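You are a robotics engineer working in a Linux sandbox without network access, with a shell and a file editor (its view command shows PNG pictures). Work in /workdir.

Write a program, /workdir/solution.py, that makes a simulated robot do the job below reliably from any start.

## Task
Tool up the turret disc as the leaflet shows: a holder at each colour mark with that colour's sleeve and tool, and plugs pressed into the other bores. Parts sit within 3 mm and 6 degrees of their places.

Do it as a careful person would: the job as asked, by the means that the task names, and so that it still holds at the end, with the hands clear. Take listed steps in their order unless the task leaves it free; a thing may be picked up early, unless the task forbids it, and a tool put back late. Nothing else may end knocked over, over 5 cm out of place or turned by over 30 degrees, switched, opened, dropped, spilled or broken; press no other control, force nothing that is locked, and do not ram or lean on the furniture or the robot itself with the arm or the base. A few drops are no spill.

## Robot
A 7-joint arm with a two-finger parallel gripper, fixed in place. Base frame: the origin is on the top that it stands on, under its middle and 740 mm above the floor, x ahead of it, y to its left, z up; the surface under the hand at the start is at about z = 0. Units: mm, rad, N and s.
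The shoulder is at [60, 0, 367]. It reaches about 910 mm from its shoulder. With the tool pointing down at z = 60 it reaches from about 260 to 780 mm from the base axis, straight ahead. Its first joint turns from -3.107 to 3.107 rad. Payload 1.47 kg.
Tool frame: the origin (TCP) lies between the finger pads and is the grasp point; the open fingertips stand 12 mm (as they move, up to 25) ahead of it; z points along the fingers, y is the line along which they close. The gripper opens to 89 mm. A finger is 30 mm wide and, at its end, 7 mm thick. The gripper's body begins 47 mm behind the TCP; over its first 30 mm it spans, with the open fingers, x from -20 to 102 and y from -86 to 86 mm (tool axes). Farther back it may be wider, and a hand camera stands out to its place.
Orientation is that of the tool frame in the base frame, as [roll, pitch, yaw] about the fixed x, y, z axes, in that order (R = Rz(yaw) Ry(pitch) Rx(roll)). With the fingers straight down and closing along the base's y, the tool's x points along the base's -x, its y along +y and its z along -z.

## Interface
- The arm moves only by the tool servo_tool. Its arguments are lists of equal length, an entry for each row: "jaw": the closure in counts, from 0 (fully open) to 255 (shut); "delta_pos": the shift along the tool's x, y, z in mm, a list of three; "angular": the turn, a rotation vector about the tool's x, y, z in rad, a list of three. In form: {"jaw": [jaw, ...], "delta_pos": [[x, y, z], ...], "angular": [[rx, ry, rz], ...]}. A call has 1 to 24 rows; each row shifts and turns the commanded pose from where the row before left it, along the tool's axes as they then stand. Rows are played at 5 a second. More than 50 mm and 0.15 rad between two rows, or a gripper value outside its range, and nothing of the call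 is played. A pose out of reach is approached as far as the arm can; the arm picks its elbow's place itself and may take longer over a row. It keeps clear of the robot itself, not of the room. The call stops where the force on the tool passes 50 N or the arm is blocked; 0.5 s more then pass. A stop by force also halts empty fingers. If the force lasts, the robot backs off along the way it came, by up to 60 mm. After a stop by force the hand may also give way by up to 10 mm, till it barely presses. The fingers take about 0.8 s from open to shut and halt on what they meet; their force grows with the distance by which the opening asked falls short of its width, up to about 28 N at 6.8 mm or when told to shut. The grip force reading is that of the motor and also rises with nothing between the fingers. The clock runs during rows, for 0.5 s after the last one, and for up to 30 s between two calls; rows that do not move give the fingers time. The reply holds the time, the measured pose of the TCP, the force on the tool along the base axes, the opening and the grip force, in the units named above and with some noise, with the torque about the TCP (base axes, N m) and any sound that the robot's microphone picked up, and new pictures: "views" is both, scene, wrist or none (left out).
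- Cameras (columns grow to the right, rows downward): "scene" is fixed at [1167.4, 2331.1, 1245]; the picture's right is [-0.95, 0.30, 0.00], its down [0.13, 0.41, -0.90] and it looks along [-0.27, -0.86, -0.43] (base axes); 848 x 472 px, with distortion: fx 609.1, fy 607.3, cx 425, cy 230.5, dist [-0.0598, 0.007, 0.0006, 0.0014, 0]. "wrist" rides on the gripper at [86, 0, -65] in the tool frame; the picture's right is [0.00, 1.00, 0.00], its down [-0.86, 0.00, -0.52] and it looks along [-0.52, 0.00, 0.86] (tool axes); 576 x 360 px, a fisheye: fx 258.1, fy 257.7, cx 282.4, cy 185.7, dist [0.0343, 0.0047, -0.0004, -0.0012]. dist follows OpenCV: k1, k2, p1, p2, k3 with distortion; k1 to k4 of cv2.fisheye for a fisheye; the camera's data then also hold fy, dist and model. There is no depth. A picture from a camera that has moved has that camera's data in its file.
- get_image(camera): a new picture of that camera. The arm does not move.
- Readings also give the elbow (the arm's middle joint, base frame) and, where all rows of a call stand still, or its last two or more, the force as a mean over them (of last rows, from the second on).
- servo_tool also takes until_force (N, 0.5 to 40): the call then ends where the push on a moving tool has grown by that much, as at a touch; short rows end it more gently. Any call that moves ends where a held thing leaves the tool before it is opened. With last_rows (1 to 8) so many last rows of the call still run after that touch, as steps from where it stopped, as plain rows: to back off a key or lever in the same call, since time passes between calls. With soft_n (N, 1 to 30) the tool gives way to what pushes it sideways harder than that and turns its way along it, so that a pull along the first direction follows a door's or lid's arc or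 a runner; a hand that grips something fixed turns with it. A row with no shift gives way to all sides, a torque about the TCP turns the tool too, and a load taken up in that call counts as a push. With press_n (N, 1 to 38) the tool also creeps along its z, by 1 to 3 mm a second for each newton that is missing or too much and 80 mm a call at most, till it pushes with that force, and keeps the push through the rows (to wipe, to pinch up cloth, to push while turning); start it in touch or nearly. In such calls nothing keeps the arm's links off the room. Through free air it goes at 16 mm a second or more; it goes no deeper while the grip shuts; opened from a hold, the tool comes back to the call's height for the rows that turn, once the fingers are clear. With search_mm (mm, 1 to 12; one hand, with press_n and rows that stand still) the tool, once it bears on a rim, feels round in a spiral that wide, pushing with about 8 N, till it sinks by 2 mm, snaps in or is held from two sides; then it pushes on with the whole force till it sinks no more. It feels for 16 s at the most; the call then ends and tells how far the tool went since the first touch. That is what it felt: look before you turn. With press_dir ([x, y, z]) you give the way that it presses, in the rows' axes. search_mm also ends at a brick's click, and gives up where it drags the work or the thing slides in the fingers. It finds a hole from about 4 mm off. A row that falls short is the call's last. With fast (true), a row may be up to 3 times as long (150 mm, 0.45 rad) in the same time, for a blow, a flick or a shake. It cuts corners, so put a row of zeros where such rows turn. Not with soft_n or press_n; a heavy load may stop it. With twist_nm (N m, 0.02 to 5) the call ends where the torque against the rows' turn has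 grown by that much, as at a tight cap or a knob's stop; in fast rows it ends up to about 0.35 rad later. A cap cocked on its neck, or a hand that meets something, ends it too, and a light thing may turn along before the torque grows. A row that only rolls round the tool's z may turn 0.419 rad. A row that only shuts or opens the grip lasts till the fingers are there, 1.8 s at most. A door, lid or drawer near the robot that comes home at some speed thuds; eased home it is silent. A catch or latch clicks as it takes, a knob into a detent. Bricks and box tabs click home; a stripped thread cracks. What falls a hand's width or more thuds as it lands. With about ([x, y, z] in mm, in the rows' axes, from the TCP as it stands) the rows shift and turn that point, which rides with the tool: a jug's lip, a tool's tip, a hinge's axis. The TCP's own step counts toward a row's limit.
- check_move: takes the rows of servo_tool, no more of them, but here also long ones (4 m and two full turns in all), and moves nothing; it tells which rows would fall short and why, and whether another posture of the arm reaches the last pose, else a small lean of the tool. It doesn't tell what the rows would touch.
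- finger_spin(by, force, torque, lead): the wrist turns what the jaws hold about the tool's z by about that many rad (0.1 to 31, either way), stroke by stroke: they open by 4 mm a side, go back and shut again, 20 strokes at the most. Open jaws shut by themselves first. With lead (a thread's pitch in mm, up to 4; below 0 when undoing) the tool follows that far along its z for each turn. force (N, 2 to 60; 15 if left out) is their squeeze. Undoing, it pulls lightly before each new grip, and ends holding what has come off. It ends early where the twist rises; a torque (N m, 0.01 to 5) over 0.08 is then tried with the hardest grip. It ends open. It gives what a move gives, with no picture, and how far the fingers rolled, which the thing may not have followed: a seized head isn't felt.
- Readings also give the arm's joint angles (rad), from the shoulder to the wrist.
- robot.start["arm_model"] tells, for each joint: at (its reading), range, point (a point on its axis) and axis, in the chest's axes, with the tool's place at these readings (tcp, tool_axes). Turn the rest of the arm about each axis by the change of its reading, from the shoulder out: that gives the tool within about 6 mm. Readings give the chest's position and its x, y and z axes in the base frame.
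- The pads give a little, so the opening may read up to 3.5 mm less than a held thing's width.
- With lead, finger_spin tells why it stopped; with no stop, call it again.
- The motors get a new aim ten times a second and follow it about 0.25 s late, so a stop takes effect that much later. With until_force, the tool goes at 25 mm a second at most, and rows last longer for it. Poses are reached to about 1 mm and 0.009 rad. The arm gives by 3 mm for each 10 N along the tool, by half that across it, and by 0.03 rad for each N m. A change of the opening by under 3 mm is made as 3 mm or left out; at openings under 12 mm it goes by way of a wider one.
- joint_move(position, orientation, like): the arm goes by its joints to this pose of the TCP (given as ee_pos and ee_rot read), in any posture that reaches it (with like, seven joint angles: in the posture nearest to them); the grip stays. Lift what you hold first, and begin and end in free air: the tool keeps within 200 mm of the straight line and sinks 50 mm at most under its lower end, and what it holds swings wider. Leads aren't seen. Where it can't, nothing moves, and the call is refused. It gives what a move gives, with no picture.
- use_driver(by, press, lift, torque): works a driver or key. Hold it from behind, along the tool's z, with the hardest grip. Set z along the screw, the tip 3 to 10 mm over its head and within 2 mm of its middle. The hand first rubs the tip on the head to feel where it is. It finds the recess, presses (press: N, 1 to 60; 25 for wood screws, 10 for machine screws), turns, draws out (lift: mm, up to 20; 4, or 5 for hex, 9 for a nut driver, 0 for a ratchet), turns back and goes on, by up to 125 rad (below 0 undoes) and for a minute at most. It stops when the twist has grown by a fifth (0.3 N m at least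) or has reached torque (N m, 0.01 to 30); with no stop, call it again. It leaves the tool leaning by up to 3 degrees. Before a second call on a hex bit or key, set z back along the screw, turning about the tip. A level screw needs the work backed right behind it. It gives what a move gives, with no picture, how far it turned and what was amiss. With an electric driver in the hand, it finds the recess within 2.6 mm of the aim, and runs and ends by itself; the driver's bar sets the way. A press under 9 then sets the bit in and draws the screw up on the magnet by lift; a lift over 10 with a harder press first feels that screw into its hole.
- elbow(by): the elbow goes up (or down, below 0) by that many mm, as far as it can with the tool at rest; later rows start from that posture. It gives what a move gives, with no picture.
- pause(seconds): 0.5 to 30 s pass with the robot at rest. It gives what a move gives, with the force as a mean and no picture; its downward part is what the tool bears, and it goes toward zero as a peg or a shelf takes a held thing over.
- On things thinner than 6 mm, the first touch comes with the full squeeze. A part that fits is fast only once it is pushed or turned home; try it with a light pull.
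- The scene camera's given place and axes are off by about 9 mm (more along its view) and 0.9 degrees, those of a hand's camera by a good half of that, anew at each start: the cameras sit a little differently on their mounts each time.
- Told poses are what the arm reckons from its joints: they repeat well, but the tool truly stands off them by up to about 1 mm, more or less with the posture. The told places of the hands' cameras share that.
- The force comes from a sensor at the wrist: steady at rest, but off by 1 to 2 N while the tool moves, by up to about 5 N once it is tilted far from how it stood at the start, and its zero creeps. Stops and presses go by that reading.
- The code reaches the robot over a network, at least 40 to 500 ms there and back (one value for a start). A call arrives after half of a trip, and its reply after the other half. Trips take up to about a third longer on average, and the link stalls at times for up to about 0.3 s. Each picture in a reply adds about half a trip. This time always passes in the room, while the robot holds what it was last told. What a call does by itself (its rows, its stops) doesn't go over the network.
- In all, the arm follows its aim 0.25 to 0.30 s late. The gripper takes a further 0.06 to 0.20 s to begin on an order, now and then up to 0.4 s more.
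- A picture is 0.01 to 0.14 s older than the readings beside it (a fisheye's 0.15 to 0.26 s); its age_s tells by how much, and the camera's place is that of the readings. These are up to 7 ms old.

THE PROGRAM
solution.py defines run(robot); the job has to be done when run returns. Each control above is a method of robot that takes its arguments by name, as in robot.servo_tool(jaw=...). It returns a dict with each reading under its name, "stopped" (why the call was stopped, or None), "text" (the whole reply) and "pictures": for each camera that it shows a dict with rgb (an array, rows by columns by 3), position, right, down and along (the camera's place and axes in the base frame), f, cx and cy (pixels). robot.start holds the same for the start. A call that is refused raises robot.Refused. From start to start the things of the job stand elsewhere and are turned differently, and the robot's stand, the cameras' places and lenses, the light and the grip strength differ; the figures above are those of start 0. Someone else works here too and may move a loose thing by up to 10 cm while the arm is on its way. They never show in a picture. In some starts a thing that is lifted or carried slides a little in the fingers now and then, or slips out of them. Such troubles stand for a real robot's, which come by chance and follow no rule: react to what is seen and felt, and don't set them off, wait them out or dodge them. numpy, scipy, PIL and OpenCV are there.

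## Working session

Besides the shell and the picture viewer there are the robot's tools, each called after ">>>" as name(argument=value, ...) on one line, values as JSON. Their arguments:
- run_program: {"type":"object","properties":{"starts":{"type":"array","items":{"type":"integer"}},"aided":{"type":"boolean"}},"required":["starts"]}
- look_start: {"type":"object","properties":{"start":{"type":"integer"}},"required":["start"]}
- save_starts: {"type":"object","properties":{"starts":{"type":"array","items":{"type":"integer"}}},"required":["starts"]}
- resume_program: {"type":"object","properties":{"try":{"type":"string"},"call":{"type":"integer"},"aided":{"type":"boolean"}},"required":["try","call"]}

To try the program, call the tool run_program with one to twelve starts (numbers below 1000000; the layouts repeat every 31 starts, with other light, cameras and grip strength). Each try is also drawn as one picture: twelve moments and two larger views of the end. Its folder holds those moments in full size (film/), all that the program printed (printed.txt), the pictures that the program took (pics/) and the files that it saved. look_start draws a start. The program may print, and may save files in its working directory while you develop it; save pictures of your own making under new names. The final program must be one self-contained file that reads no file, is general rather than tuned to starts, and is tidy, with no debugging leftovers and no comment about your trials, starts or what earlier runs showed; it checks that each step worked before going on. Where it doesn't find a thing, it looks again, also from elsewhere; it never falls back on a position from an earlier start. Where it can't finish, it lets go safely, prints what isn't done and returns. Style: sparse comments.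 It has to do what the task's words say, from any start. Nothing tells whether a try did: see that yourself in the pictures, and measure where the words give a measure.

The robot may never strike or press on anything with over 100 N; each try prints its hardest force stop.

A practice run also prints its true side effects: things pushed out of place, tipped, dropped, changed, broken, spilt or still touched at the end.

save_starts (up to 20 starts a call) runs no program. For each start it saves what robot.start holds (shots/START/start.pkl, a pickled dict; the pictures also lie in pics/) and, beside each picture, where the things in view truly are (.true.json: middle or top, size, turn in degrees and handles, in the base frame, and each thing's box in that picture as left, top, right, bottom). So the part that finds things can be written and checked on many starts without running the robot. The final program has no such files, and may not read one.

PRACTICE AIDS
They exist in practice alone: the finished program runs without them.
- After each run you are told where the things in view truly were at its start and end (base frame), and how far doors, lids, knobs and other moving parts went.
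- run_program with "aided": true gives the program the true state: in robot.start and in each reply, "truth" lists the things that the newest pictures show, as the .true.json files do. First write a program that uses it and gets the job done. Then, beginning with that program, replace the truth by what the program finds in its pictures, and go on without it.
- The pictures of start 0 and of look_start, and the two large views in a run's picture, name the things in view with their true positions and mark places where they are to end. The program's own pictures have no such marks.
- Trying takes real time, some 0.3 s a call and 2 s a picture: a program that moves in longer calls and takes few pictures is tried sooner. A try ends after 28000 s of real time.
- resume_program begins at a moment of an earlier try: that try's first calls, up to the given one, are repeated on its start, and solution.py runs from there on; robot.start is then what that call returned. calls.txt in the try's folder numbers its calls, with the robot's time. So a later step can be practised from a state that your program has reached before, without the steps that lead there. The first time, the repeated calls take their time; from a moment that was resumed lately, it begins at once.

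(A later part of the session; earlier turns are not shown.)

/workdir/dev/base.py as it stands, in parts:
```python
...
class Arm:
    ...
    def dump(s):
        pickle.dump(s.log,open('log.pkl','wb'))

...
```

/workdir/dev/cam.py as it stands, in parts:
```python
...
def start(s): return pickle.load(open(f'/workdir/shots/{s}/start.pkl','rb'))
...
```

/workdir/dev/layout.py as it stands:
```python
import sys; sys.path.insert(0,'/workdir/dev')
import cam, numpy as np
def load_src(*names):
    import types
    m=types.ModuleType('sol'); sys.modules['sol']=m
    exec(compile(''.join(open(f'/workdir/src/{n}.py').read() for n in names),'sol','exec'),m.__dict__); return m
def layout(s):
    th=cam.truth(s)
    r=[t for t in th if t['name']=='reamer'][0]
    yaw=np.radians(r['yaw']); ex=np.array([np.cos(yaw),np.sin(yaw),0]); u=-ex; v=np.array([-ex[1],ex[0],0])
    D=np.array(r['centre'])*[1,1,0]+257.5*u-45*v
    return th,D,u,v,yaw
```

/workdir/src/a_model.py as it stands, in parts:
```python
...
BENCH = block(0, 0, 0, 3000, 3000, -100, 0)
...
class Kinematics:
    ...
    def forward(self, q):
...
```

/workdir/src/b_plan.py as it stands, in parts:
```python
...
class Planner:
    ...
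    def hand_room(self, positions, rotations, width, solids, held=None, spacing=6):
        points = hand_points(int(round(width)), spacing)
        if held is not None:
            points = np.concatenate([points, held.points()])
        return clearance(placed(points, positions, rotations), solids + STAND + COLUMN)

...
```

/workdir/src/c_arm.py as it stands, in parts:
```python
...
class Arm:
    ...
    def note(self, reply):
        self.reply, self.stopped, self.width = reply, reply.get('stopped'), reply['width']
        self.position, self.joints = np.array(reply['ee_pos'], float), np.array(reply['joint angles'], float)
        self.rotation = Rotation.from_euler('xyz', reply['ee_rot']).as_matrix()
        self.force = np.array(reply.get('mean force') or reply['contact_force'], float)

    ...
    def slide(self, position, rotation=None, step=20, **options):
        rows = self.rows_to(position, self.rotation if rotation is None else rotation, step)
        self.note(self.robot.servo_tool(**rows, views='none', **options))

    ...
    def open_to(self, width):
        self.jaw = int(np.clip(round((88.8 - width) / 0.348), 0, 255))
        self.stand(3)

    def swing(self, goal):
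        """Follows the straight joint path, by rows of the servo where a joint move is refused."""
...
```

```bash
cd /workdir && cat runs/009_start24/printed.txt | cut -c1-420 | head -40; tail -45 runs/009_start24/solution.py | cut -c1-200
```

```text
jm [ 300. -200.  350.] [-0.33 -0.59 -0.3   2.48 -0.18  1.23  0.18] [-0.34 -0.59 -0.3   2.48 -0.18  1.23  0.17] None
jm [-100. -220.  200.] [-2.2  -0.48  0.    2.9   0.    0.73 -0.63] [-2.15 -0.48 -0.05  2.9  -0.04  0.73 -0.6 ] None
ymin z75 stops at [-100. -146.   75.] row 22 the arm would meet the robot's body 3.0 model room [-0.]
ymin z100 stops at [-100. -146.  100.] row 23 the arm would meet the robot's body 5.0 model room [-0.1]
ymin z50 stops at [-100. -150.   50.] row 20 the arm would meet the robot's body 3.0 model room [-3.]
ymin z35 stops at [-100. -153.   35.] row 19 the arm would meet the robot's body 4.0 model room [-3.5]
top stops at [-110. -110.  128.] row 22 the arm would meet the robot's body 5.0 model room [4.]
jm [-200. -130.  200.] [-2.41 -0.42 -0.3   2.84 -0.18  0.72  0.6 ] [-2.38 -0.42 -0.33  2.84 -0.2   0.72  0.61] None
xmin z75 stops at [-152.  -80.   75.] row 22 the arm would meet the robot's body 4.0 model room [-2.]
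jm [   0. -300.  300.] [-1.77 -0.55  0.    2.62  0.    1.07 -0.2 ] [-1.72 -0.55 -0.04  2.62 -0.03  1.06 -0.17] None
jm [280.   0. 250.] [ 0.   -0.89  0.    2.96  0.    1.07  0.  ] [ 0.   -0.89  0.    2.96  0.    1.07  0.  ] None
jm [220. 180. 200.] [ 0.84 -0.64  0.    2.99  0.    0.79  0.84] [ 0.82 -0.64  0.03  3.    0.02  0.78  0.84] None
xmax z75 stops at [155. 190.  75.] row 23 the arm would meet the robot's body 4.0 model room [0.8]
xmax z100 stops at [154. 190. 100.] row 24 the arm would meet the robot's body 5.0 model room [-0.1]
jm [ 80. 290. 200.] [ 1.5  -0.4   0.    2.84  0.    0.71 -0.07] [ 1.48 -0.4   0.03  2.84  0.02  0.7  -0.08] None
ymax z75 stops at [ 80. 233.  75.] row 22 the arm would meet the robot's body 5.0 model room [1.9]
jm [280.   0. 250.] [ 0.   -0.32  0.    2.58  0.    1.38  0.  ] [ 0.   -0.32 -0.    2.58  0.    1.38 -0.  ] None
jm [200.   0. 150.] [ 0.   -0.33  0.    2.95  0.    1.02  0.  ] [ 0.   -0.33 -0.    2.95 -0.    1.02 -0.  ] None
lean xmax z60 stops at [152.   0.  60.] row 19 the arm would meet the robot's body 3.0 model room [3.2]
lean xmax z35 stops at [154.   0.  35.] row 8 the arm would meet the robot's body 3.0 model room [16.4]
jm [300.   0. 250.] [ 0.46 -0.17 -0.41  2.44  3.01 -0.85  0.11] [ 0.51 -0.18 -0.45  2.44  3.04 -0.85  0.13] None
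camera vs column stops at [237.   0. 150.] row 7 the arm would meet the robot's body 4.0 model room [17.8]
camera vs plate stops at [250.   0.  25.] row 18 the arm would meet the robot's body 4.0 model room [8.2]
[[ 0.87758256  0.         -0.47942554]
 [ 0.         -1.          0.        ]
 [-0.47942554  0.         -0.87758256]]
def run(robot):
    kin=Kinematics(robot.start); pl=Planner(kin)
    def jm(p,R,q=None):
        p=np.array(p,float)
        if q is None:
            q,c=pl.postures(p[None],R[None],[]); q=q[0]
        else: q=kin.inverse(p,R,np.array([q]))[0][0]
        o=robot.joint_move(position=p.tolist(),orientation=Rotation.from_matrix(R).as_euler('xyz').tolist(),like=q.tolist())
        print('jm',p,q.round(2),np.round(o['joint angles'],2),o['stopped']); return o
    def probe(o,via,d,tag,w=40):
        p=np.array(o['ee_pos']); R=Rotation.from_euler('xyz',o['ee_rot']).as_matrix(); j=int((88.8-w)/.348)
        d=np.array(d,float); via=np.array(via,float)
        rows=[R.T@(via-p)]+[R.T@d]*23
        t=robot.check_move(jaw=[j]*24,delta_pos=[r.tolist() for r in rows],angular=[[0,0,0]]*24)['text']
        import re
        m=re.search(r'\(row (\d+): (.*?); short by ([\d.]+)',t)
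        if m:
            k=int(m[1]); e=via+(k-1)*d-unit(d)*float(m[3])
            print(tag,'stops at',e.round(1),'row',k,m[2],m[3],'model room',clearance(placed(hand_points(w,3),e[None],R[None]),[Solid(s.centre,s.axes,s.half,s.round) for s in STAND[:1]+COLUMN],cap=60.)
        else: print(tag,t)
    robot.servo_tool(jaw=[140]*4,delta_pos=[[0,0,0]]*4,angular=[[0,0,0]]*4,views='none')
    jm((300,-200,350),hand_down(-0.7))
    o=jm((-100,-220,200),hand_down(-np.pi/2))
    probe(o,(-100,-185,75),(0,2,0),'ymin z75')
    probe(o,(-100,-185,100),(0,2,0),'ymin z100')
    probe(o,(-100,-185,50),(0,2,0),'ymin z50')
    probe(o,(-100,-185,35),(0,2,0),'ymin z35')
    probe(o,(-110,-110,165),(0,0,-2),'top')
    o=jm((-200,-130,200),hand_down(-np.pi*.999))
    probe(o,(-190,-80,75),(2,0,0),'xmin z75')
    o=jm((0,-300,300),hand_down(-np.pi/2))
    o=jm((280,0,250),hand_down(0))
    o=jm((220,180,200),hand_down(0))
    probe(o,(195,190,75),(-2,0,0),'xmax z75')
    probe(o,(195,190,100),(-2,0,0),'xmax z100')
    o=jm((80,290,200),hand_down(np.pi/2))
    probe(o,(80,270,75),(0,-2,0),'ymax z75')
    o=jm((280,0,250),hand_down(0,-0.5))
    o=jm((200,0,150),hand_down(0,-0.5))
    probe(o,(185,0,60),(-2,0,0),'lean xmax z60')
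    probe(o,(165,0,35),(-2,0,0),'lean xmax z35')
    o=jm((300,0,250),hand_down(np.pi),[0.3,-0.3,-0.3,2.7,2.6,-0.5,0])
    probe(o,(245,0,150),(-2,0,0),'camera vs column')
    probe(o,(280,0,25),(-2,0,0),'camera vs plate')
    print(hand_down(0,-0.5))
```

```bash
cd /workdir/dev && cat > t8.py <<'E'
from layout import *
S=load_src('a_model','b_plan'); globals().update({k:v for k,v in vars(S).items() if not k.startswith('__')})
np.set_printoptions(suppress=True,linewidth=220,precision=2)
r=[]
for s in range(31):
    th,D,u,v,yaw=layout(s)
    P=[np.array(t['centre'][:2]) for t in th]+[D[:2]]
    r.append((round(min(np.linalg.norm(p-[280,40]) for p in P)),s))
print(sorted(r)[::-1][:6])
k=Kinematics(cam.start(11)); print(k.low,k.high); 
t,R,p,a=k.forward(np.zeros((1,7))); print(t,p[0],a[0],sep='\n')
for q in ([-0.9,0.1,0.3,3.0,1.1,0,-0.3],[-1.5,-0.8,0.8,3.1,0.8,0.8,0],[-1.2,-0.7,0.4,3.1,0.4,0.7,0.3],[-0.6,-0.4,-0.5,3.2,-0.5,0.4,0.9],[-1.5,-.5,1,3.1,.9,.5,0]):
    t,R,p,a=k.forward(np.array([q])); print(t[0].round(),'elbow',p[0,3].round(),'wrist',p[0,5].round(),np.hypot(*(p[0,5,:2]-[60,0])).round())
E
python3 t8.py
```

```text
[(316, 23), (305, 18), (294, 13), (276, 27), (258, 24), (222, 30)]
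[-3.05 -2.02 -3.05 -0.05 -3.05 -1.66 -3.05] [3.05 2.06 3.05 3.16 3.05 3.11 3.05]
[[ -41.02   -0.06 1249.4 ]]
[[  59.9     0.    367.1 ]
 [  59.9     0.    367.1 ]
 [  59.89   -0.05  660.14]
 [ 112.39    0.04  660.13]
 [  34.97    0.04 1002.61]
 [  34.97    0.04 1002.61]
 [ -41.03   -0.05 1099.6 ]]
[[ 0.  0.  1.]
 [ 0.  1.  0.]
 [ 0. -0.  1.]
 [ 0.  1.  0.]
 [ 0. -0.  1.]
 [ 0.  1.  0.]
 [-0.  0.  1.]]
[ 207. -173.   68.] elbow [121. -52. 654.] wrist [204. -97. 315.] 173.0
[ 183. -178.  163.] elbow [ 84. 187. 597.] wrist [170. -95. 407.] 146.0
[ 194. -180.  174.] elbow [ 24. 149. 622.] wrist [ 160. -102.  417.] 143.0
[ 177. -135.  105.] elbow [-13.  20. 655.] wrist [ 121. -105.  355.] 122.0
[ 197. -163.  119.] elbow [ 96. 119. 638.] wrist [187. -81. 364.] 151.0
```

```bash
cd /workdir/runs/012_start11 && ls film | head -20; python3 -c "
import cv2,glob,numpy as np
f=sorted(glob.glob('film/*'))
print(cv2.imread(f[0]).shape)
"
```

```text
00_0s.png
01_47s.png
02_90s.png
03_175s.png
04_270s.png
05_421s.png
06_605s.png
07_848s.png
08_1046s.png
09_1295s.png
10_1514s.png
11_1805s.png
(400, 640, 3)
```

View /workdir/runs/012_start11/film.png

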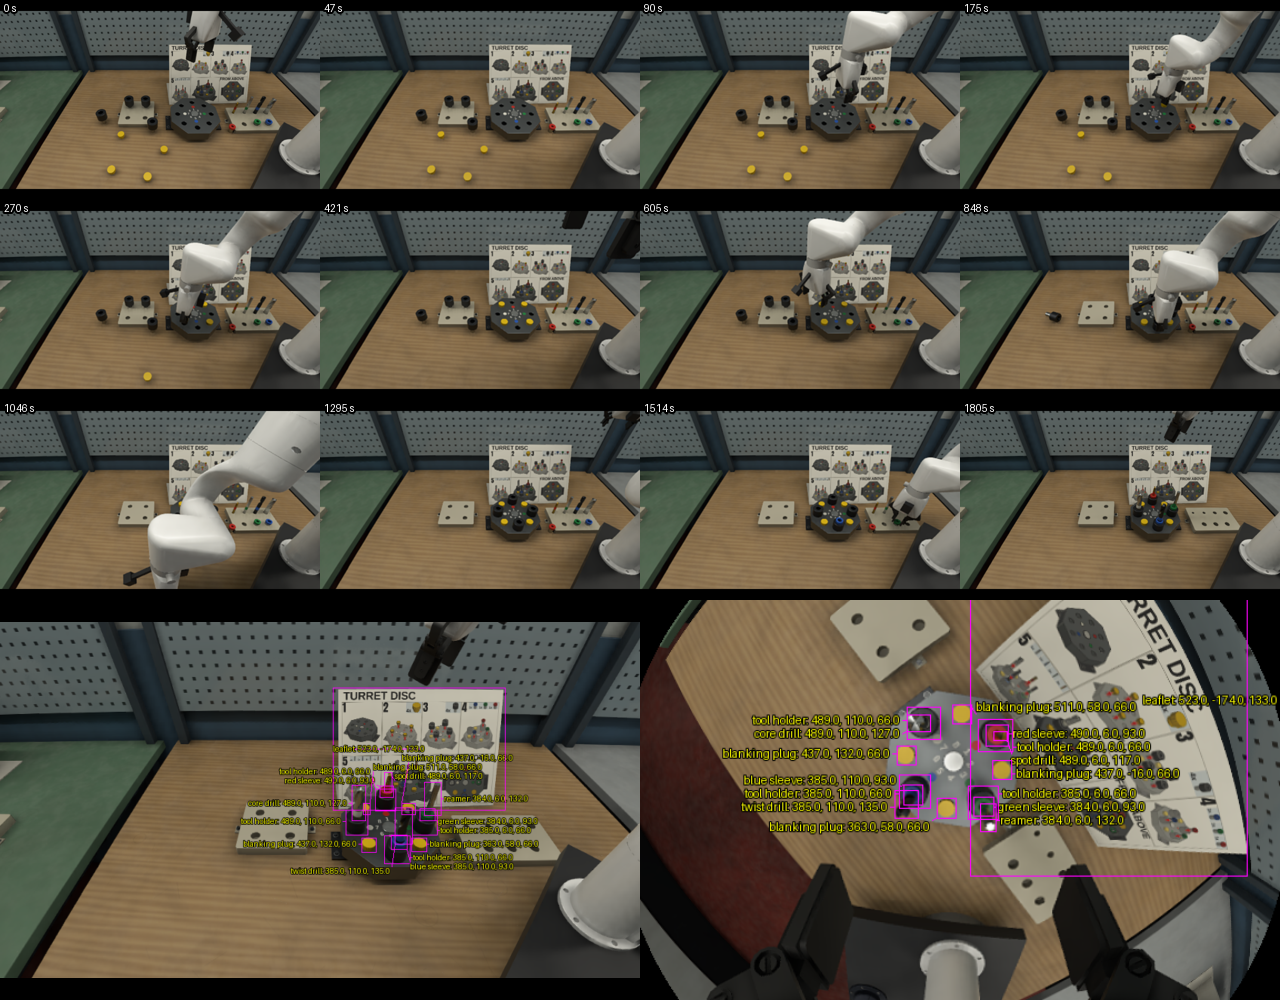

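```bash
cd /workdir && cat > dev/probe.py <<'E'


import pickle
def run(robot):
    arm = Arm(robot); kin = arm.kin; pl = Planner(kin); log = []
    rng = np.random.default_rng(int(abs(arm.position[0]) * 10))
    arm.slide(np.array([*arm.position[:2], 400]), step=40)
    q0 = np.array([0, -0.6, 0, 2.6, 0, 1.1, 0]); arm.swing(q0); arm.open_to(35)
    arm.swing(np.array([0.1, -0.5, 0, 2.95, 0, 0.7, 0]))
    fails = 0; good = [arm.joints]
    for n in range(420):
        q = arm.joints + rng.normal(0, 1, (1500, 7)) * [0.25, 0.12, 0.3, 0.08, 0.35, 0.2, 0.4]
        q[:, 3] = np.minimum(q[:, 3], 3.12)
        q = q[((q > kin.low + 0.03) & (q < kin.high - 0.03)).all(1)]
        p, R, pts, ax = kin.forward(q)
        r = np.hypot(p[:, 0] - 60, p[:, 1]); wr = np.hypot(pts[:, 5, 0] - 60, pts[:, 5, 1])
        ok = (np.abs(np.arctan2(p[:, 1], p[:, 0] - 60) - 0.2) < 0.5) & (r < 280) & (r > 120) & (p[:, 2] > 50) & (p[:, 2] < 230) & (R[:, 2, 2] < -0.75) & (wr < (175 if n % 3 else 145))
        ok &= (np.abs(q[:, 2]) < 1.5) & (np.abs(q[:, 6]) < 2.5)
        q, p, R = q[ok], p[ok], R[ok]
        if len(q):
            ok = pl.hand_room(p, R, 35, [BENCH], spacing=16) > 12
            q, p, R = q[ok], p[ok], R[ok]
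        if not len(q) or fails > 5:
            q = good[rng.integers(max(0, len(good) - 6), len(good))][None]; p, R = kin.forward(q)[:2]; fails = 0
        before = arm.joints
        try:
            arm.note(robot.joint_move(position=p[0].tolist(), orientation=Rotation.from_matrix(R[0]).as_euler('xyz').tolist(), like=q[0].tolist()))
            log.append((before, q[0], arm.joints, arm.stopped)); fails = 0; good.append(arm.joints)
        except robot.Refused as e:
            log.append((before, q[0], None, str(e))); fails += 1
    pickle.dump(dict(log=log, start={k: v for k, v in robot.start.items() if k != 'pictures'}), open('probe.pkl', 'wb'))
    print(len(log), sum(l[2] is None for l in log), {l[3] for l in log})
E
cat src/a_model.py src/b_plan.py src/c_arm.py dev/probe.py > solution.py
```

```text
(no output)
```

>>> run_program(starts=[23,18,13], aided=true)

```text
start 23: the program ran to its end; ended at 487 s after 425 calls; force stops 0; side effects: none; picture: runs/013_start23/film.png
truly, at the start (base frame, mm): tool holder middle [297.0, -623.0, 42.0], turned 135.0 degrees; red sleeve middle [6.0, -304.0, 16.0], turned 39.0 degrees; spot drill middle [-82.0, -290.0, 51.0], turned 135.0 degrees; tool holder middle [240.0, -566.0, 42.0], turned 135.0 degrees; green sleeve middle [-90.0, -182.0, 25.0], turned 135.0 degrees; reamer middle [-121.0, -251.0, 66.0], turned 135.0 degrees; tool holder middle [244.0, -676.0, 42.0], turned 135.0 degrees; blue sleeve middle [-129.0, -144.0, 25.0], turned 135.0 degrees; twist drill middle [-159.0, -213.0, 69.0], turned 135.0 degrees; tool holder middle [165.0, -525.0, 36.0], turned 157.0 degrees; core drill middle [-198.0, -174.0, 61.0], turned 135.0 degrees; blanking plug middle [456.0, -468.0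, 12.0], turned 38.0 degrees; blanking plug middle [377.0, -558.0, 12.0], turned 114.0 degrees; blanking plug middle [236.0, -487.0, 12.0], turned -93.0 degrees; blanking plug middle [245.0, -274.0, 12.0], turned -102.0 degrees
truly, at the end (base frame, mm): tool holder middle [297.0, -623.0, 42.0], turned 135.0 degrees; red sleeve middle [6.0, -304.0, 16.0], turned 39.0 degrees; spot drill middle [-82.0, -290.0, 51.0], turned 135.0 degrees; tool holder middle [240.0, -566.0, 42.0], turned 135.0 degrees; green sleeve middle [-90.0, -182.0, 25.0], turned 135.0 degrees; reamer middle [-121.0, -251.0, 66.0], turned 135.0 degrees; tool holder middle [244.0, -676.0, 42.0], turned 135.0 degrees; blue sleeve middle [-129.0, -144.0, 25.0], turned 135.0 degrees; twist drill middle [-159.0, -213.0, 69.0], turned 135.0 degrees; tool holder middle [165.0, -525.0, 36.0], turned 157.0 degrees; core drill middle [-198.0, -174.0, 61.0], turned 135.0 degrees; blanking plug middle [456.0, -468.0, 12.0], turned 38.0 degrees; blanking plug middle [377.0, -558.0, 12.0], turned 114.0 degrees; blanking plug middle [236.0, -487.0, 12.0], turned -93.0 degrees; blanking plug middle [245.0, -274.0, 12.0], turned -102.0 degrees
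420 74 {None, 'it found no way there; nothing moved'}

start 18: the program ran to its end; ended at 560 s after 425 calls; force stops 0; side effects: none; picture: runs/013_start18/film.png
truly, at the start (base frame, mm): tool holder middle [650.0, -281.0, 42.0], turned 180.0 degrees; red sleeve middle [186.0, -278.0, 23.0], turned -127.0 degrees; spot drill middle [147.0, -313.0, 51.0], turned 180.0 degrees; tool holder middle [570.0, -281.0, 42.0], turned 180.0 degrees; green sleeve middle [65.0, -243.0, 25.0], turned 180.0 degrees; reamer middle [92.0, -313.0, 66.0], turned 180.0 degrees; tool holder middle [647.0, -411.0, 36.0], turned 104.0 degrees; blue sleeve middle [10.0, -243.0, 25.0], turned 180.0 degrees; twist drill middle [37.0, -313.0, 69.0], turned 180.0 degrees; tool holder middle [570.0, -356.0, 42.0], turned 180.0 degrees; core drill middle [-18.0, -313.0, 61.0], turned 180.0 degrees; blanking plug middle [757.0, -224.0, 12.0], turned 19.0 degrees; blanking plug middle [618.0, -189.0, 12.0], turned 75.0 degrees; blanking plug middle [541.0, -192.0, 12.0], turned 168.0 degrees; blanking plug middle [479.0, -191.0, 12.0], turned -87.0 degrees
truly, at the end (base frame, mm): tool holder middle [650.0, -281.0, 42.0], turned 180.0 degrees; red sleeve middle [186.0, -278.0, 23.0], turned -127.0 degrees; spot drill middle [147.0, -313.0, 51.0], turned 180.0 degrees; tool holder middle [570.0, -281.0, 42.0], turned 180.0 degrees; green sleeve middle [65.0, -243.0, 25.0], turned 180.0 degrees; reamer middle [92.0, -313.0, 66.0], turned 180.0 degrees; tool holder middle [647.0, -411.0, 36.0], turned 104.0 degrees; blue sleeve middle [10.0, -243.0, 25.0], turned 180.0 degrees; twist drill middle [37.0, -313.0, 69.0], turned 180.0 degrees; tool holder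 middle [570.0, -356.0, 42.0], turned 180.0 degrees; core drill middle [-18.0, -313.0, 61.0], turned 180.0 degrees; blanking plug middle [757.0, -224.0, 12.0], turned 19.0 degrees; blanking plug middle [618.0, -189.0, 12.0], turned 75.0 degrees; blanking plug middle [541.0, -192.0, 12.0], turned 168.0 degrees; blanking plug middle [479.0, -191.0, 12.0], turned -87.0 degrees
420 85 {None, 'it found no way there; nothing moved'}

start 13: the program ran to its end; ended at 453 s after 425 calls; force stops 0; side effects: none; picture: runs/013_start13/film.png
truly, at the start (base frame, mm): tool holder middle [700.0, -280.0, 42.0], turned 180.0 degrees; red sleeve middle [170.0, -243.0, 25.0], turned -180.0 degrees; spot drill middle [198.0, -313.0, 51.0], turned -180.0 degrees; tool holder middle [620.0, -280.0, 42.0], turned 180.0 degrees; green sleeve middle [115.0, -243.0, 25.0], turned -180.0 degrees; reamer middle [143.0, -313.0, 66.0], turned 180.0 degrees; tool holder middle [700.0, -355.0, 42.0], turned 180.0 degrees; blue sleeve middle [36.0, -415.0, 19.0], turned 79.0 degrees; twist drill middle [88.0, -313.0, 69.0], turned -180.0 degrees; tool holder middle [571.0, -398.0, 36.0], turned 171.0 degrees; core drill middle [33.0, -313.0, 61.0], turned 180.0 degrees; blanking plug middle [808.0, -253.0, 12.0], turned -10.0 degrees; blanking plug middle [603.0, -6.0, 12.0], turned -173.0 degrees; blanking plug middle [618.0, -118.0, 12.0], turned 152.0 degrees; blanking plug middle [484.0, -172.0, 12.0], turned -157.0 degrees; leaflet middle [302.0, -463.0, 133.0], turned -180.0 degrees
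truly, at the end (base frame, mm): tool holder middle [700.0, -280.0, 42.0], turned 180.0 degrees; red sleeve middle [170.0, -243.0, 25.0], turned -180.0 degrees; spot drill middle [198.0, -313.0, 51.0], turned -180.0 degrees; tool holder middle [620.0, -280.0, 42.0], turned 180.0 degrees; green sleeve middle [115.0, -243.0, 25.0], turned -180.0 degrees; reamer middle [143.0, -313.0, 66.0], turned 180.0 degrees; tool holder middle [700.0, -355.0, 42.0], turned 180.0 degrees; blue sleeve middle [36.0, -415.0, 19.0], turned 79.0 degrees; twist drill middle [88.0, -313.0, 69.0], turned -180.0 degrees; tool holder middle [571.0, -398.0, 36.0], turned 171.0 degrees; core drill middle [33.0, -313.0, 61.0], turned 180.0 degrees; blanking plug middle [808.0, -253.0, 12.0], turned -10.0 degrees; blanking plug middle [603.0, -6.0, 12.0], turned -173.0 degrees; blanking plug middle [618.0, -118.0, 12.0], turned 152.0 degrees; blanking plug middle [484.0, -172.0, 12.0], turned -157.0 degrees
420 83 {None, 'it found no way there; nothing moved'}
```

```bash
cd /workdir; ls -la --time-style=full-iso runs/013*/probe.pkl
```

```text
-rw-r--r-- 1 agent agent 76362 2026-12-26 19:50:55.959133768 +0000 runs/013_start13/probe.pkl
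-rw-r--r-- 1 agent agent 76137 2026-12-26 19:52:10.269849899 +0000 runs/013_start18/probe.pkl
-rw-r--r-- 1 agent agent 76650 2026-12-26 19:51:24.305104522 +0000 runs/013_start23/probe.pkl
```

```bash
cd /workdir && cat dev/build.sh && wc -l src/* && cat src/a_model.py
```

```text
#!/bin/sh
cd /workdir; cat src/a_model.py src/b_plan.py src/c_arm.py src/d_see.py src/e_find.py src/f_job.py > solution.py
[ "$1" = final ] || cat dev/hook.py >> solution.py
python3 -m py_compile solution.py && wc -l solution.py
  355 src/a_model.py
  224 src/b_plan.py
   62 src/c_arm.py
  262 src/d_see.py
  299 src/e_find.py
  446 src/f_job.py
 1648 total
"""Tools up the turret disc in the leaflet's order: plugs, holders, sleeves, tools."""
from dataclasses import dataclass, field
from functools import lru_cache

import cv2
import numpy as np
from scipy.ndimage import gaussian_filter1d
from scipy.optimize import least_squares
from scipy.sparse.csgraph import dijkstra
from scipy.spatial.transform import Rotation

UP = np.array([0.0, 0.0, 1.0])
BACK_OFF = 52.0


class Trouble(Exception):
    pass


class NoWay(Trouble):
    pass


# ---------------------------------------------------------------- geometry

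def unit(v):
    v = np.asarray(v, float)
    return v / np.maximum(np.linalg.norm(v, axis=-1, keepdims=True), 1e-9)


def heading(angle):
    angle = np.asarray(angle, float)
    return np.stack([np.cos(angle), np.sin(angle), np.zeros_like(angle)], -1)


def wrap(angle):
    return (angle + np.pi) % (2 * np.pi) - np.pi


def turn(vector):
    return Rotation.from_rotvec(vector).as_matrix()


def turn_of(matrix):
    return Rotation.from_matrix(matrix).as_rotvec()


def angle_between(a, b):
    return np.arccos(np.clip(np.dot(a, b), -1, 1))


def frame_about(axis):
    x = unit(np.cross(UP, axis)) if abs(axis[2]) < 0.9 else unit(np.cross([0, 1, 0], axis))
    return np.column_stack([x, np.cross(axis, x), axis])


def hand_down(yaw, lean=0.0):
    x = heading(yaw)
    return np.column_stack([x, np.cross(-UP, x), -UP]) @ turn([0, lean, 0])


class Solid:
    """A box, or a cylinder about its third axis."""

    def __init__(self, centre, axes, half, round_=False, margin=0.0):
        self.centre, self.axes = np.asarray(centre, float), np.asarray(axes, float)
        self.half, self.round, self.margin = np.asarray(half, float), round_, margin
        self.extent = np.abs(self.axes) @ self.half + margin

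    def distance(self, points):
        q = (points - self.centre) @ self.axes
        if self.round:
            d = np.stack([np.hypot(q[..., 0], q[..., 1]) - self.half[0], np.abs(q[..., 2]) - self.half[2]])
        else:
            d = np.moveaxis(np.abs(q) - self.half, -1, 0)
        return np.sqrt((np.maximum(d, 0) ** 2).sum(0)) + np.minimum(d.max(0), 0) - self.margin

    def hides(self, points, eye, inset=1.5):
        o, half = (eye - self.centre) @ self.axes, self.half - inset
        d = (points - eye) @ self.axes + 1e-9
        t0, t1 = (-half - o) / d, (half - o) / d
        near, far = np.minimum(t0, t1).max(-1), np.maximum(t0, t1).min(-1)
        if self.round:
            a, b = (d[..., :2] ** 2).sum(-1), d[..., :2] @ o[:2]
            root = np.sqrt(np.maximum(b * b - a * (o[:2] @ o[:2] - half[0] ** 2), 0))
            near, far = np.maximum(near, (-b - root) / a), np.minimum(far, (-b + root) / a)
        return np.maximum(near, 0) < np.minimum(far, 1)


def block(x, y, yaw, half_x, half_y, z0, z1, margin=0.0):
    return Solid([x, y, (z0 + z1) / 2], turn(yaw * UP), [half_x, half_y, (z1 - z0) / 2], margin=margin)


def rod(foot, axis, s0, s1, radius, margin=0.0):
    centre = np.asarray(foot, float) + axis * (s0 + s1) / 2
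    return Solid(centre, frame_about(axis), [radius, radius, (s1 - s0) / 2], True, margin)


def clearance(points, solids, cap=30.0, radius=0.0):
    """Least distance, up to cap, from each set of points (n, m, 3) to the solids."""
    flat = points.reshape(-1, 3)
    columns = np.ascontiguousarray(flat.T)
    low, high = columns.min(1), columns.max(1)
    radius = np.broadcast_to(radius, points.shape[:2]).ravel()
    reach = cap + radius.max()
    best = np.full(len(flat), cap)
    for solid in solids:
        lo, hi = solid.centre - solid.extent - reach, solid.centre + solid.extent + reach
        if (hi < low).any() or (lo > high).any():
            continue
        near = np.flatnonzero((columns[2] < hi[2]) & (columns[0] > lo[0]) & (columns[0] < hi[0])
                              & (columns[1] > lo[1]) & (columns[1] < hi[1]))
        best[near] = np.minimum(best[near], solid.distance(flat[near]) - radius[near])
    return best.reshape(points.shape[:2]).min(1)


# ---------------------------------------------------------------- parts and fixtures

@dataclass(frozen=True)
class Kind:
    name: str
    group: str
    colour: str
    sections: tuple     # (from, to, radius) along the axis, starting at the foot
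    painted: tuple      # the stretch that bears the colour
    grip: tuple         # the stretch that the pads may hold
    bore: float
    mouth_z: float
    seat_z: float

    @property
    def length(self):
        return self.sections[-1][1]

    @property
    def radius(self):
        return self.sections[-1][2]

    @property
    def middle(self):
        return sum(self.painted) / 2


def sleeve_kind(colour, bore):
    return Kind(colour + ' sleeve', 'sleeve', colour, ((0, 28, 10), (28, 38, 14)), (28, 38), (28, 38), bore, 102, 74)


def tool_kind(name, colour, length, radius, mouth_z):
    band = mouth_z - 68 + 2 * (colour == 'white')
    return Kind(name, 'tool', colour, ((0, length, radius),), (band, band + 16), (46, length - 5), 0, mouth_z, 72)


PLUG = Kind('blanking plug', 'plug', 'yellow', ((0, 12, 10), (12, 24, 14)), (0, 24), (12, 24), 0, 66, 54)
HOLDER = Kind('tool holder', 'holder', 'black', ((0, 36, 10), (36, 72, 22)), (36, 72), (38, 70), 11, 66, 30)
SLEEVES = (sleeve_kind('blue', 8.7), sleeve_kind('green', 6.7), sleeve_kind('red', 5.7))
TOOLS = (tool_kind('core drill', 'white', 110, 10, 102), tool_kind('twist drill', 'blue', 125, 8, 112),
         tool_kind('reamer', 'green', 120, 6, 112), tool_kind('spot drill', 'red', 89, 5, 112))

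DISC_TOP, DISC_FLAT, BORE_CIRCLE, MARK_CIRCLE = 66.0, 103.5, 74.0, 42.7
RACK_TOP, RACK_FLOOR = 26.0, 6.0
HOLDER_RACK, TOOL_RACK = (80.0, 75.0), (110.0, 70.0)
TOOL_HOLES = {'core drill': (82.5, 35), 'twist drill': (27.5, 35), 'reamer': (-27.5, 35), 'spot drill': (-82.5, 35)}
LEAFLET_HALF, LEAFLET_HEIGHT, LEAFLET_SLOPE = 211.5, 305.0, np.radians(60.3)


@dataclass(eq=False)
class Part:
    kind: Kind
    foot: np.ndarray
    axis: np.ndarray = field(default_factory=UP.copy)
    score: float = 0.0

    def at(self, s):
        return self.foot + s * self.axis

    @property
    def head(self):
        return self.at(self.kind.middle)

    @property
    def upright(self):
        return self.axis[2] > 0.96

    def moved(self, shift, rotation):
        return Part(self.kind, rotation @ self.foot + shift, rotation @ self.axis, self.score)

    def solids(self, margin=0.0):
        return [rod(self.foot, self.axis, *section, margin) for section in self.kind.sections]

    def points(self):
        ring = heading(np.arange(12) * np.pi / 6) @ frame_about(self.axis).T
        return np.concatenate([self.at(s) + r * ring for s0, s1, r in self.kind.sections
                               for s in np.linspace(s0, s1, int((s1 - s0) / 9) + 2)])


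def solids_of(parts, *without):
    return [solid for part in parts if part not in without for solid in part.solids(0.5)]


def in_tool(part, position, rotation):
    return part.moved(-position @ rotation, rotation.T)


def disc_solids(x, y, yaw):
    side = DISC_FLAT * np.tan(np.pi / 8)
    body = [block(x, y, yaw + k * np.pi / 4, DISC_FLAT, side, 0, DISC_TOP) for k in range(4)]
    bolts = [rod([x, y, 0] + turn(yaw * UP) @ [a, b, 0], UP, 0, 13, 7) for a in (-27, 27) for b in (-123, 123)]
    return body + [block(x, y, yaw, 40, 139, 0, 8)] + bolts


def rack_solids(x, y, yaw, half):
    tabs = block(x, y, yaw, half[0] + 20, 11, 0, 4)
    bolts = [rod([x, y, 0] + side * (half[0] + 10) * heading(yaw), UP, 0, 8, 5) for side in (-1, 1)]
    return [block(x, y, yaw, *half, 0, RACK_TOP), tabs] + bolts


def leaflet_axes(yaw):
    """Across the face, up its slope, and out of it; yaw points from the lower edge to the back."""
    slope = heading(yaw) * np.cos(LEAFLET_SLOPE) + UP * np.sin(LEAFLET_SLOPE)
    across = heading(yaw - np.pi / 2)
    return np.column_stack([across, slope, np.cross(across, slope)])


def leaflet_solids(x, y, yaw):
    axes, edge = leaflet_axes(yaw), np.array([x, y, 0])
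    face = Solid(edge + axes @ [0, LEAFLET_HEIGHT / 2, -3], axes, [LEAFLET_HALF, LEAFLET_HEIGHT / 2, 3], margin=4)
    props = [block(*(edge + heading(yaw) * (front + 195) / 2)[:2], yaw, (195 - front) / 2, 160, 0, top, 4)
             for front, top in ((5, 3), (60, 100), (115, 195))]
    return [face] + props


BENCH = block(0, 0, 0, 3000, 3000, -100, 0)
STAND = [block(0, 43, 0, 135.5, 171, 75, 100, 3), rod([0, 0, 0], UP, 0, 80, 122), rod([-105, 165, 0], UP, 100, 900, 35)]
COLUMN = [rod([60, 0, 0], UP, 100, 420, 61, 3), block(0, 0, 0, 45, 25, 100, 150)]


# ---------------------------------------------------------------- hand and arm

def tip_reach(width):
    return np.sqrt(55 ** 2 - (width / 2 - 9) ** 2) - 29.9


FINGER_PIECES = 12


def hand_pieces(width):
    """The hand as pieces of two four-cornered ends each, in the tool frame."""
    def slab(x0, x1, y0, y1, z):
        return [(x0, y0, z), (x1, y0, z), (x1, y1, z), (x0, y1, z)]

    def link(a, b, half_x, half):
        side = unit([a[1] - b[1], b[0] - a[0]]) * half
        return [[(x, *(np.array(end) + s * side)) for x, s in ((-half_x, -1), (half_x, -1), (half_x, 1), (-half_x, 1))]
                for end in (a, b)]

    d, t = width / 2, tip_reach(width)
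    swing = 0.701 - np.arcsin((d - 9) / 55)
    elbow = (35 + 47 * np.cos(swing) - 18 * np.sin(swing), -91 + 47 * np.sin(swing) + 18 * np.cos(swing))
    finger = [[slab(-15, 15, d, d + 7, t), slab(-15, 15, d, d + 7, t - 42)],
              [slab(-11, 11, d + 7, d + 15, t - 10), slab(-11, 11, d + 7, d + 15, t - 42)],
              [slab(-14, 14, d + 4, d + 19, t - 41), slab(-14, 14, d + 4, d + 19, t - 54)],
              link((d + 11, t - 48), (20, -76), 14, 6), link((d + 13, t - 46), elbow, 6, 7), link(elbow, (35, -91), 6, 7)]
    camera = ((91, -100), (109, -87.5), (96, -67), (77, -80))
    bracket = ((34, -129), (88, -96), (82, -86), (30, -119))
    body = [[slab(-24, 24, -40, 40, -47), slab(-37, 37, -25, 25, -148)],
            [slab(-20, 20, -54, 54, -47), slab(-27, 27, -49, 49, -148)],
            [slab(-57, -28, -16, 16, -84), slab(-57, -28, -16, 16, -122)],
            [[(x, y, z) for x, z in camera] for y in (-12.5, 12.5)],
            [[(x, y, z) for x, z in bracket] for y in (-5, 5)]]
    finger = np.array(finger, float)
    return np.concatenate([finger, finger * [1, -1, 1], np.array(body, float)])


def surface_points(piece, spacing):
    near, far = piece
    faces = [near, far] + [[near[k], near[k - 1], far[k - 1], far[k]] for k in range(4)]
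    points = []
    for a, b, c, d in faces:
        u = np.linspace(0, 1, int(np.linalg.norm(b - a) / spacing) + 2)[:, None, None]
        v = np.linspace(0, 1, int(np.linalg.norm(d - a) / spacing) + 2)[None, :, None]
        points.append(((a * (1 - u) + b * u) * (1 - v) + (d * (1 - u) + c * u) * v).reshape(-1, 3))
    return np.unique(np.concatenate(points).round(2), axis=0)


@lru_cache(None)
def hand_points(width, spacing):
    return np.concatenate([surface_points(piece, spacing) for piece in hand_pieces(width)])


def placed(points, positions, rotations):
    return points @ np.swapaxes(rotations, -1, -2) + positions[..., None, :]


class Kinematics:
    def __init__(self, start):
        model, chest = start['arm_model'], np.array(start['chest position'])
        self.zero = np.array(model['at'])
        self.low, self.high = np.array(model['range']).T
        self.points, self.axes = np.array(model['point']) + chest, unit(model['axis'])
        self.tcp = np.array(model['tcp']) + chest
        self.tool = Rotation.from_matrix(np.array(model['tool_axes']).T).as_matrix()
        self.cross = np.cross(np.eye(3), self.axes[:, None])
        self.slack = np.array([0.3, 0.3, 0.4, 0.2, 0.4, 0.4, 0.6])

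    def forward(self, q):
        R, shift, points, axes = np.tile(np.eye(3), (len(q), 1, 1)), 0.0, [], []
        for k, K in enumerate(self.cross):
            points.append(R @ self.points[k] + shift)
            axes.append(R @ self.axes[k])
            a = (q[:, k] - self.zero[k])[:, None, None]
            R = R @ (np.eye(3) + np.sin(a) * K + (1 - np.cos(a)) * (K @ K))
            shift = points[-1] - R @ self.points[k]
        return R @ self.tcp + shift, R @ self.tool, np.stack(points, 1), np.stack(axes, 1)

    def inverse(self, position, rotation, q, steps=40, relax=0.1):
        """Joint angles near q for the poses; relax draws them off the limits and the elbow upward."""
        q = np.array(q, float)
        for step in range(steps):
            tcp, R, points, axes = self.forward(q)
            error = np.hstack([(position - tcp) / 300, turn_of(rotation @ np.swapaxes(R, 1, 2))])
            Jt = np.concatenate([np.cross(axes, tcp[:, None] - points) / 300, axes], 2)
            J = np.swapaxes(Jt, 1, 2)
            Jt = Jt * np.clip(np.minimum(q - self.low, self.high - q) / 0.3 - 0.13, 0.003, 1)[..., None]
            drift = np.maximum(self.low + self.slack - q, 0) - np.maximum(q - self.high + self.slack, 0)
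            drift = (3 * drift - q * [0, 0, 1, 0, 0, 0, 0]) * (relax if step < steps - 8 else 0)
            rest = error[..., None] - J @ drift[..., None]
            move = (Jt @ np.linalg.solve(J @ Jt + 2e-5 * np.eye(6), rest))[..., 0] + drift
            move *= np.minimum(1, 0.4 / (np.abs(move).max(1, keepdims=True) + 1e-9))
            q = np.clip(q + move, self.low + 0.04, self.high - 0.04)
        return q, np.linalg.norm(error, axis=1) < 0.002

    def seeds(self, position, rotation):
        """First guesses, (n, k, 7): the plain posture, elbow to either side, wrist turned over."""
        bearing = np.arctan2(position[:, 1], position[:, 0] - self.points[0, 0])
        shapes = np.array([[0, 0, 0, 2.2, 0, 1.0, 0], [0.9, -0.6, -0.9, 2.5, -0.6, 1.0, 0], [-0.9, -0.6, 0.9, 2.5, 0.6, 1.0, 0],
                           [0.3, -0.3, -0.3, 2.7, 2.6, -0.5, 0], [-0.3, -0.3, 0.3, 2.7, -2.6, -0.5, 0]])
        q = np.tile(shapes, (len(position), 1, 1))
        q[..., 0] = np.clip(q[..., 0] + bearing[:, None], self.low[0], self.high[0])
        R = self.forward(q.reshape(-1, 7))[1].reshape(len(q), -1, 3, 3)
        relative = np.swapaxes(R, 2, 3) @ rotation[:, None]
        q[..., 6] = np.arctan2(relative[..., 1, 0] - relative[..., 0, 1], relative[..., 0, 0] + relative[..., 1, 1])
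        return q

    def strain(self, q):
        near_limit = np.maximum(1 - np.minimum(q - self.low, self.high - q) / self.slack, 0)
        return 0.6 * np.abs(q[:, 2]) + 0.7 * np.abs(q[:, 4]) + 0.1 * q[:, 6] ** 2 + 2 * near_limit.sum(1)

    def balls(self, q):
        """Balls that cover the arm from the elbow to the hand, and their radii."""
        tcp, R, points, axes = self.forward(q)
        elbow, wrist, side = points[:, 3], points[:, 5], axes[:, 5]
        bend = wrist - 250 * axes[:, 4]
        centres = [elbow + 45 * axes[:, 3], elbow - 45 * axes[:, 3], bend, (2 * bend + wrist) / 3, (bend + 2 * wrist) / 3, wrist, wrist + 40 * side,
                   wrist - 40 * side, points[:, 6], tcp - 215 * R[..., 2], tcp - 175 * R[..., 2]]
        return np.stack(centres, 1), np.array([68, 68, 60, 55, 55, 50, 48, 48, 48, 45, 48.0])
```

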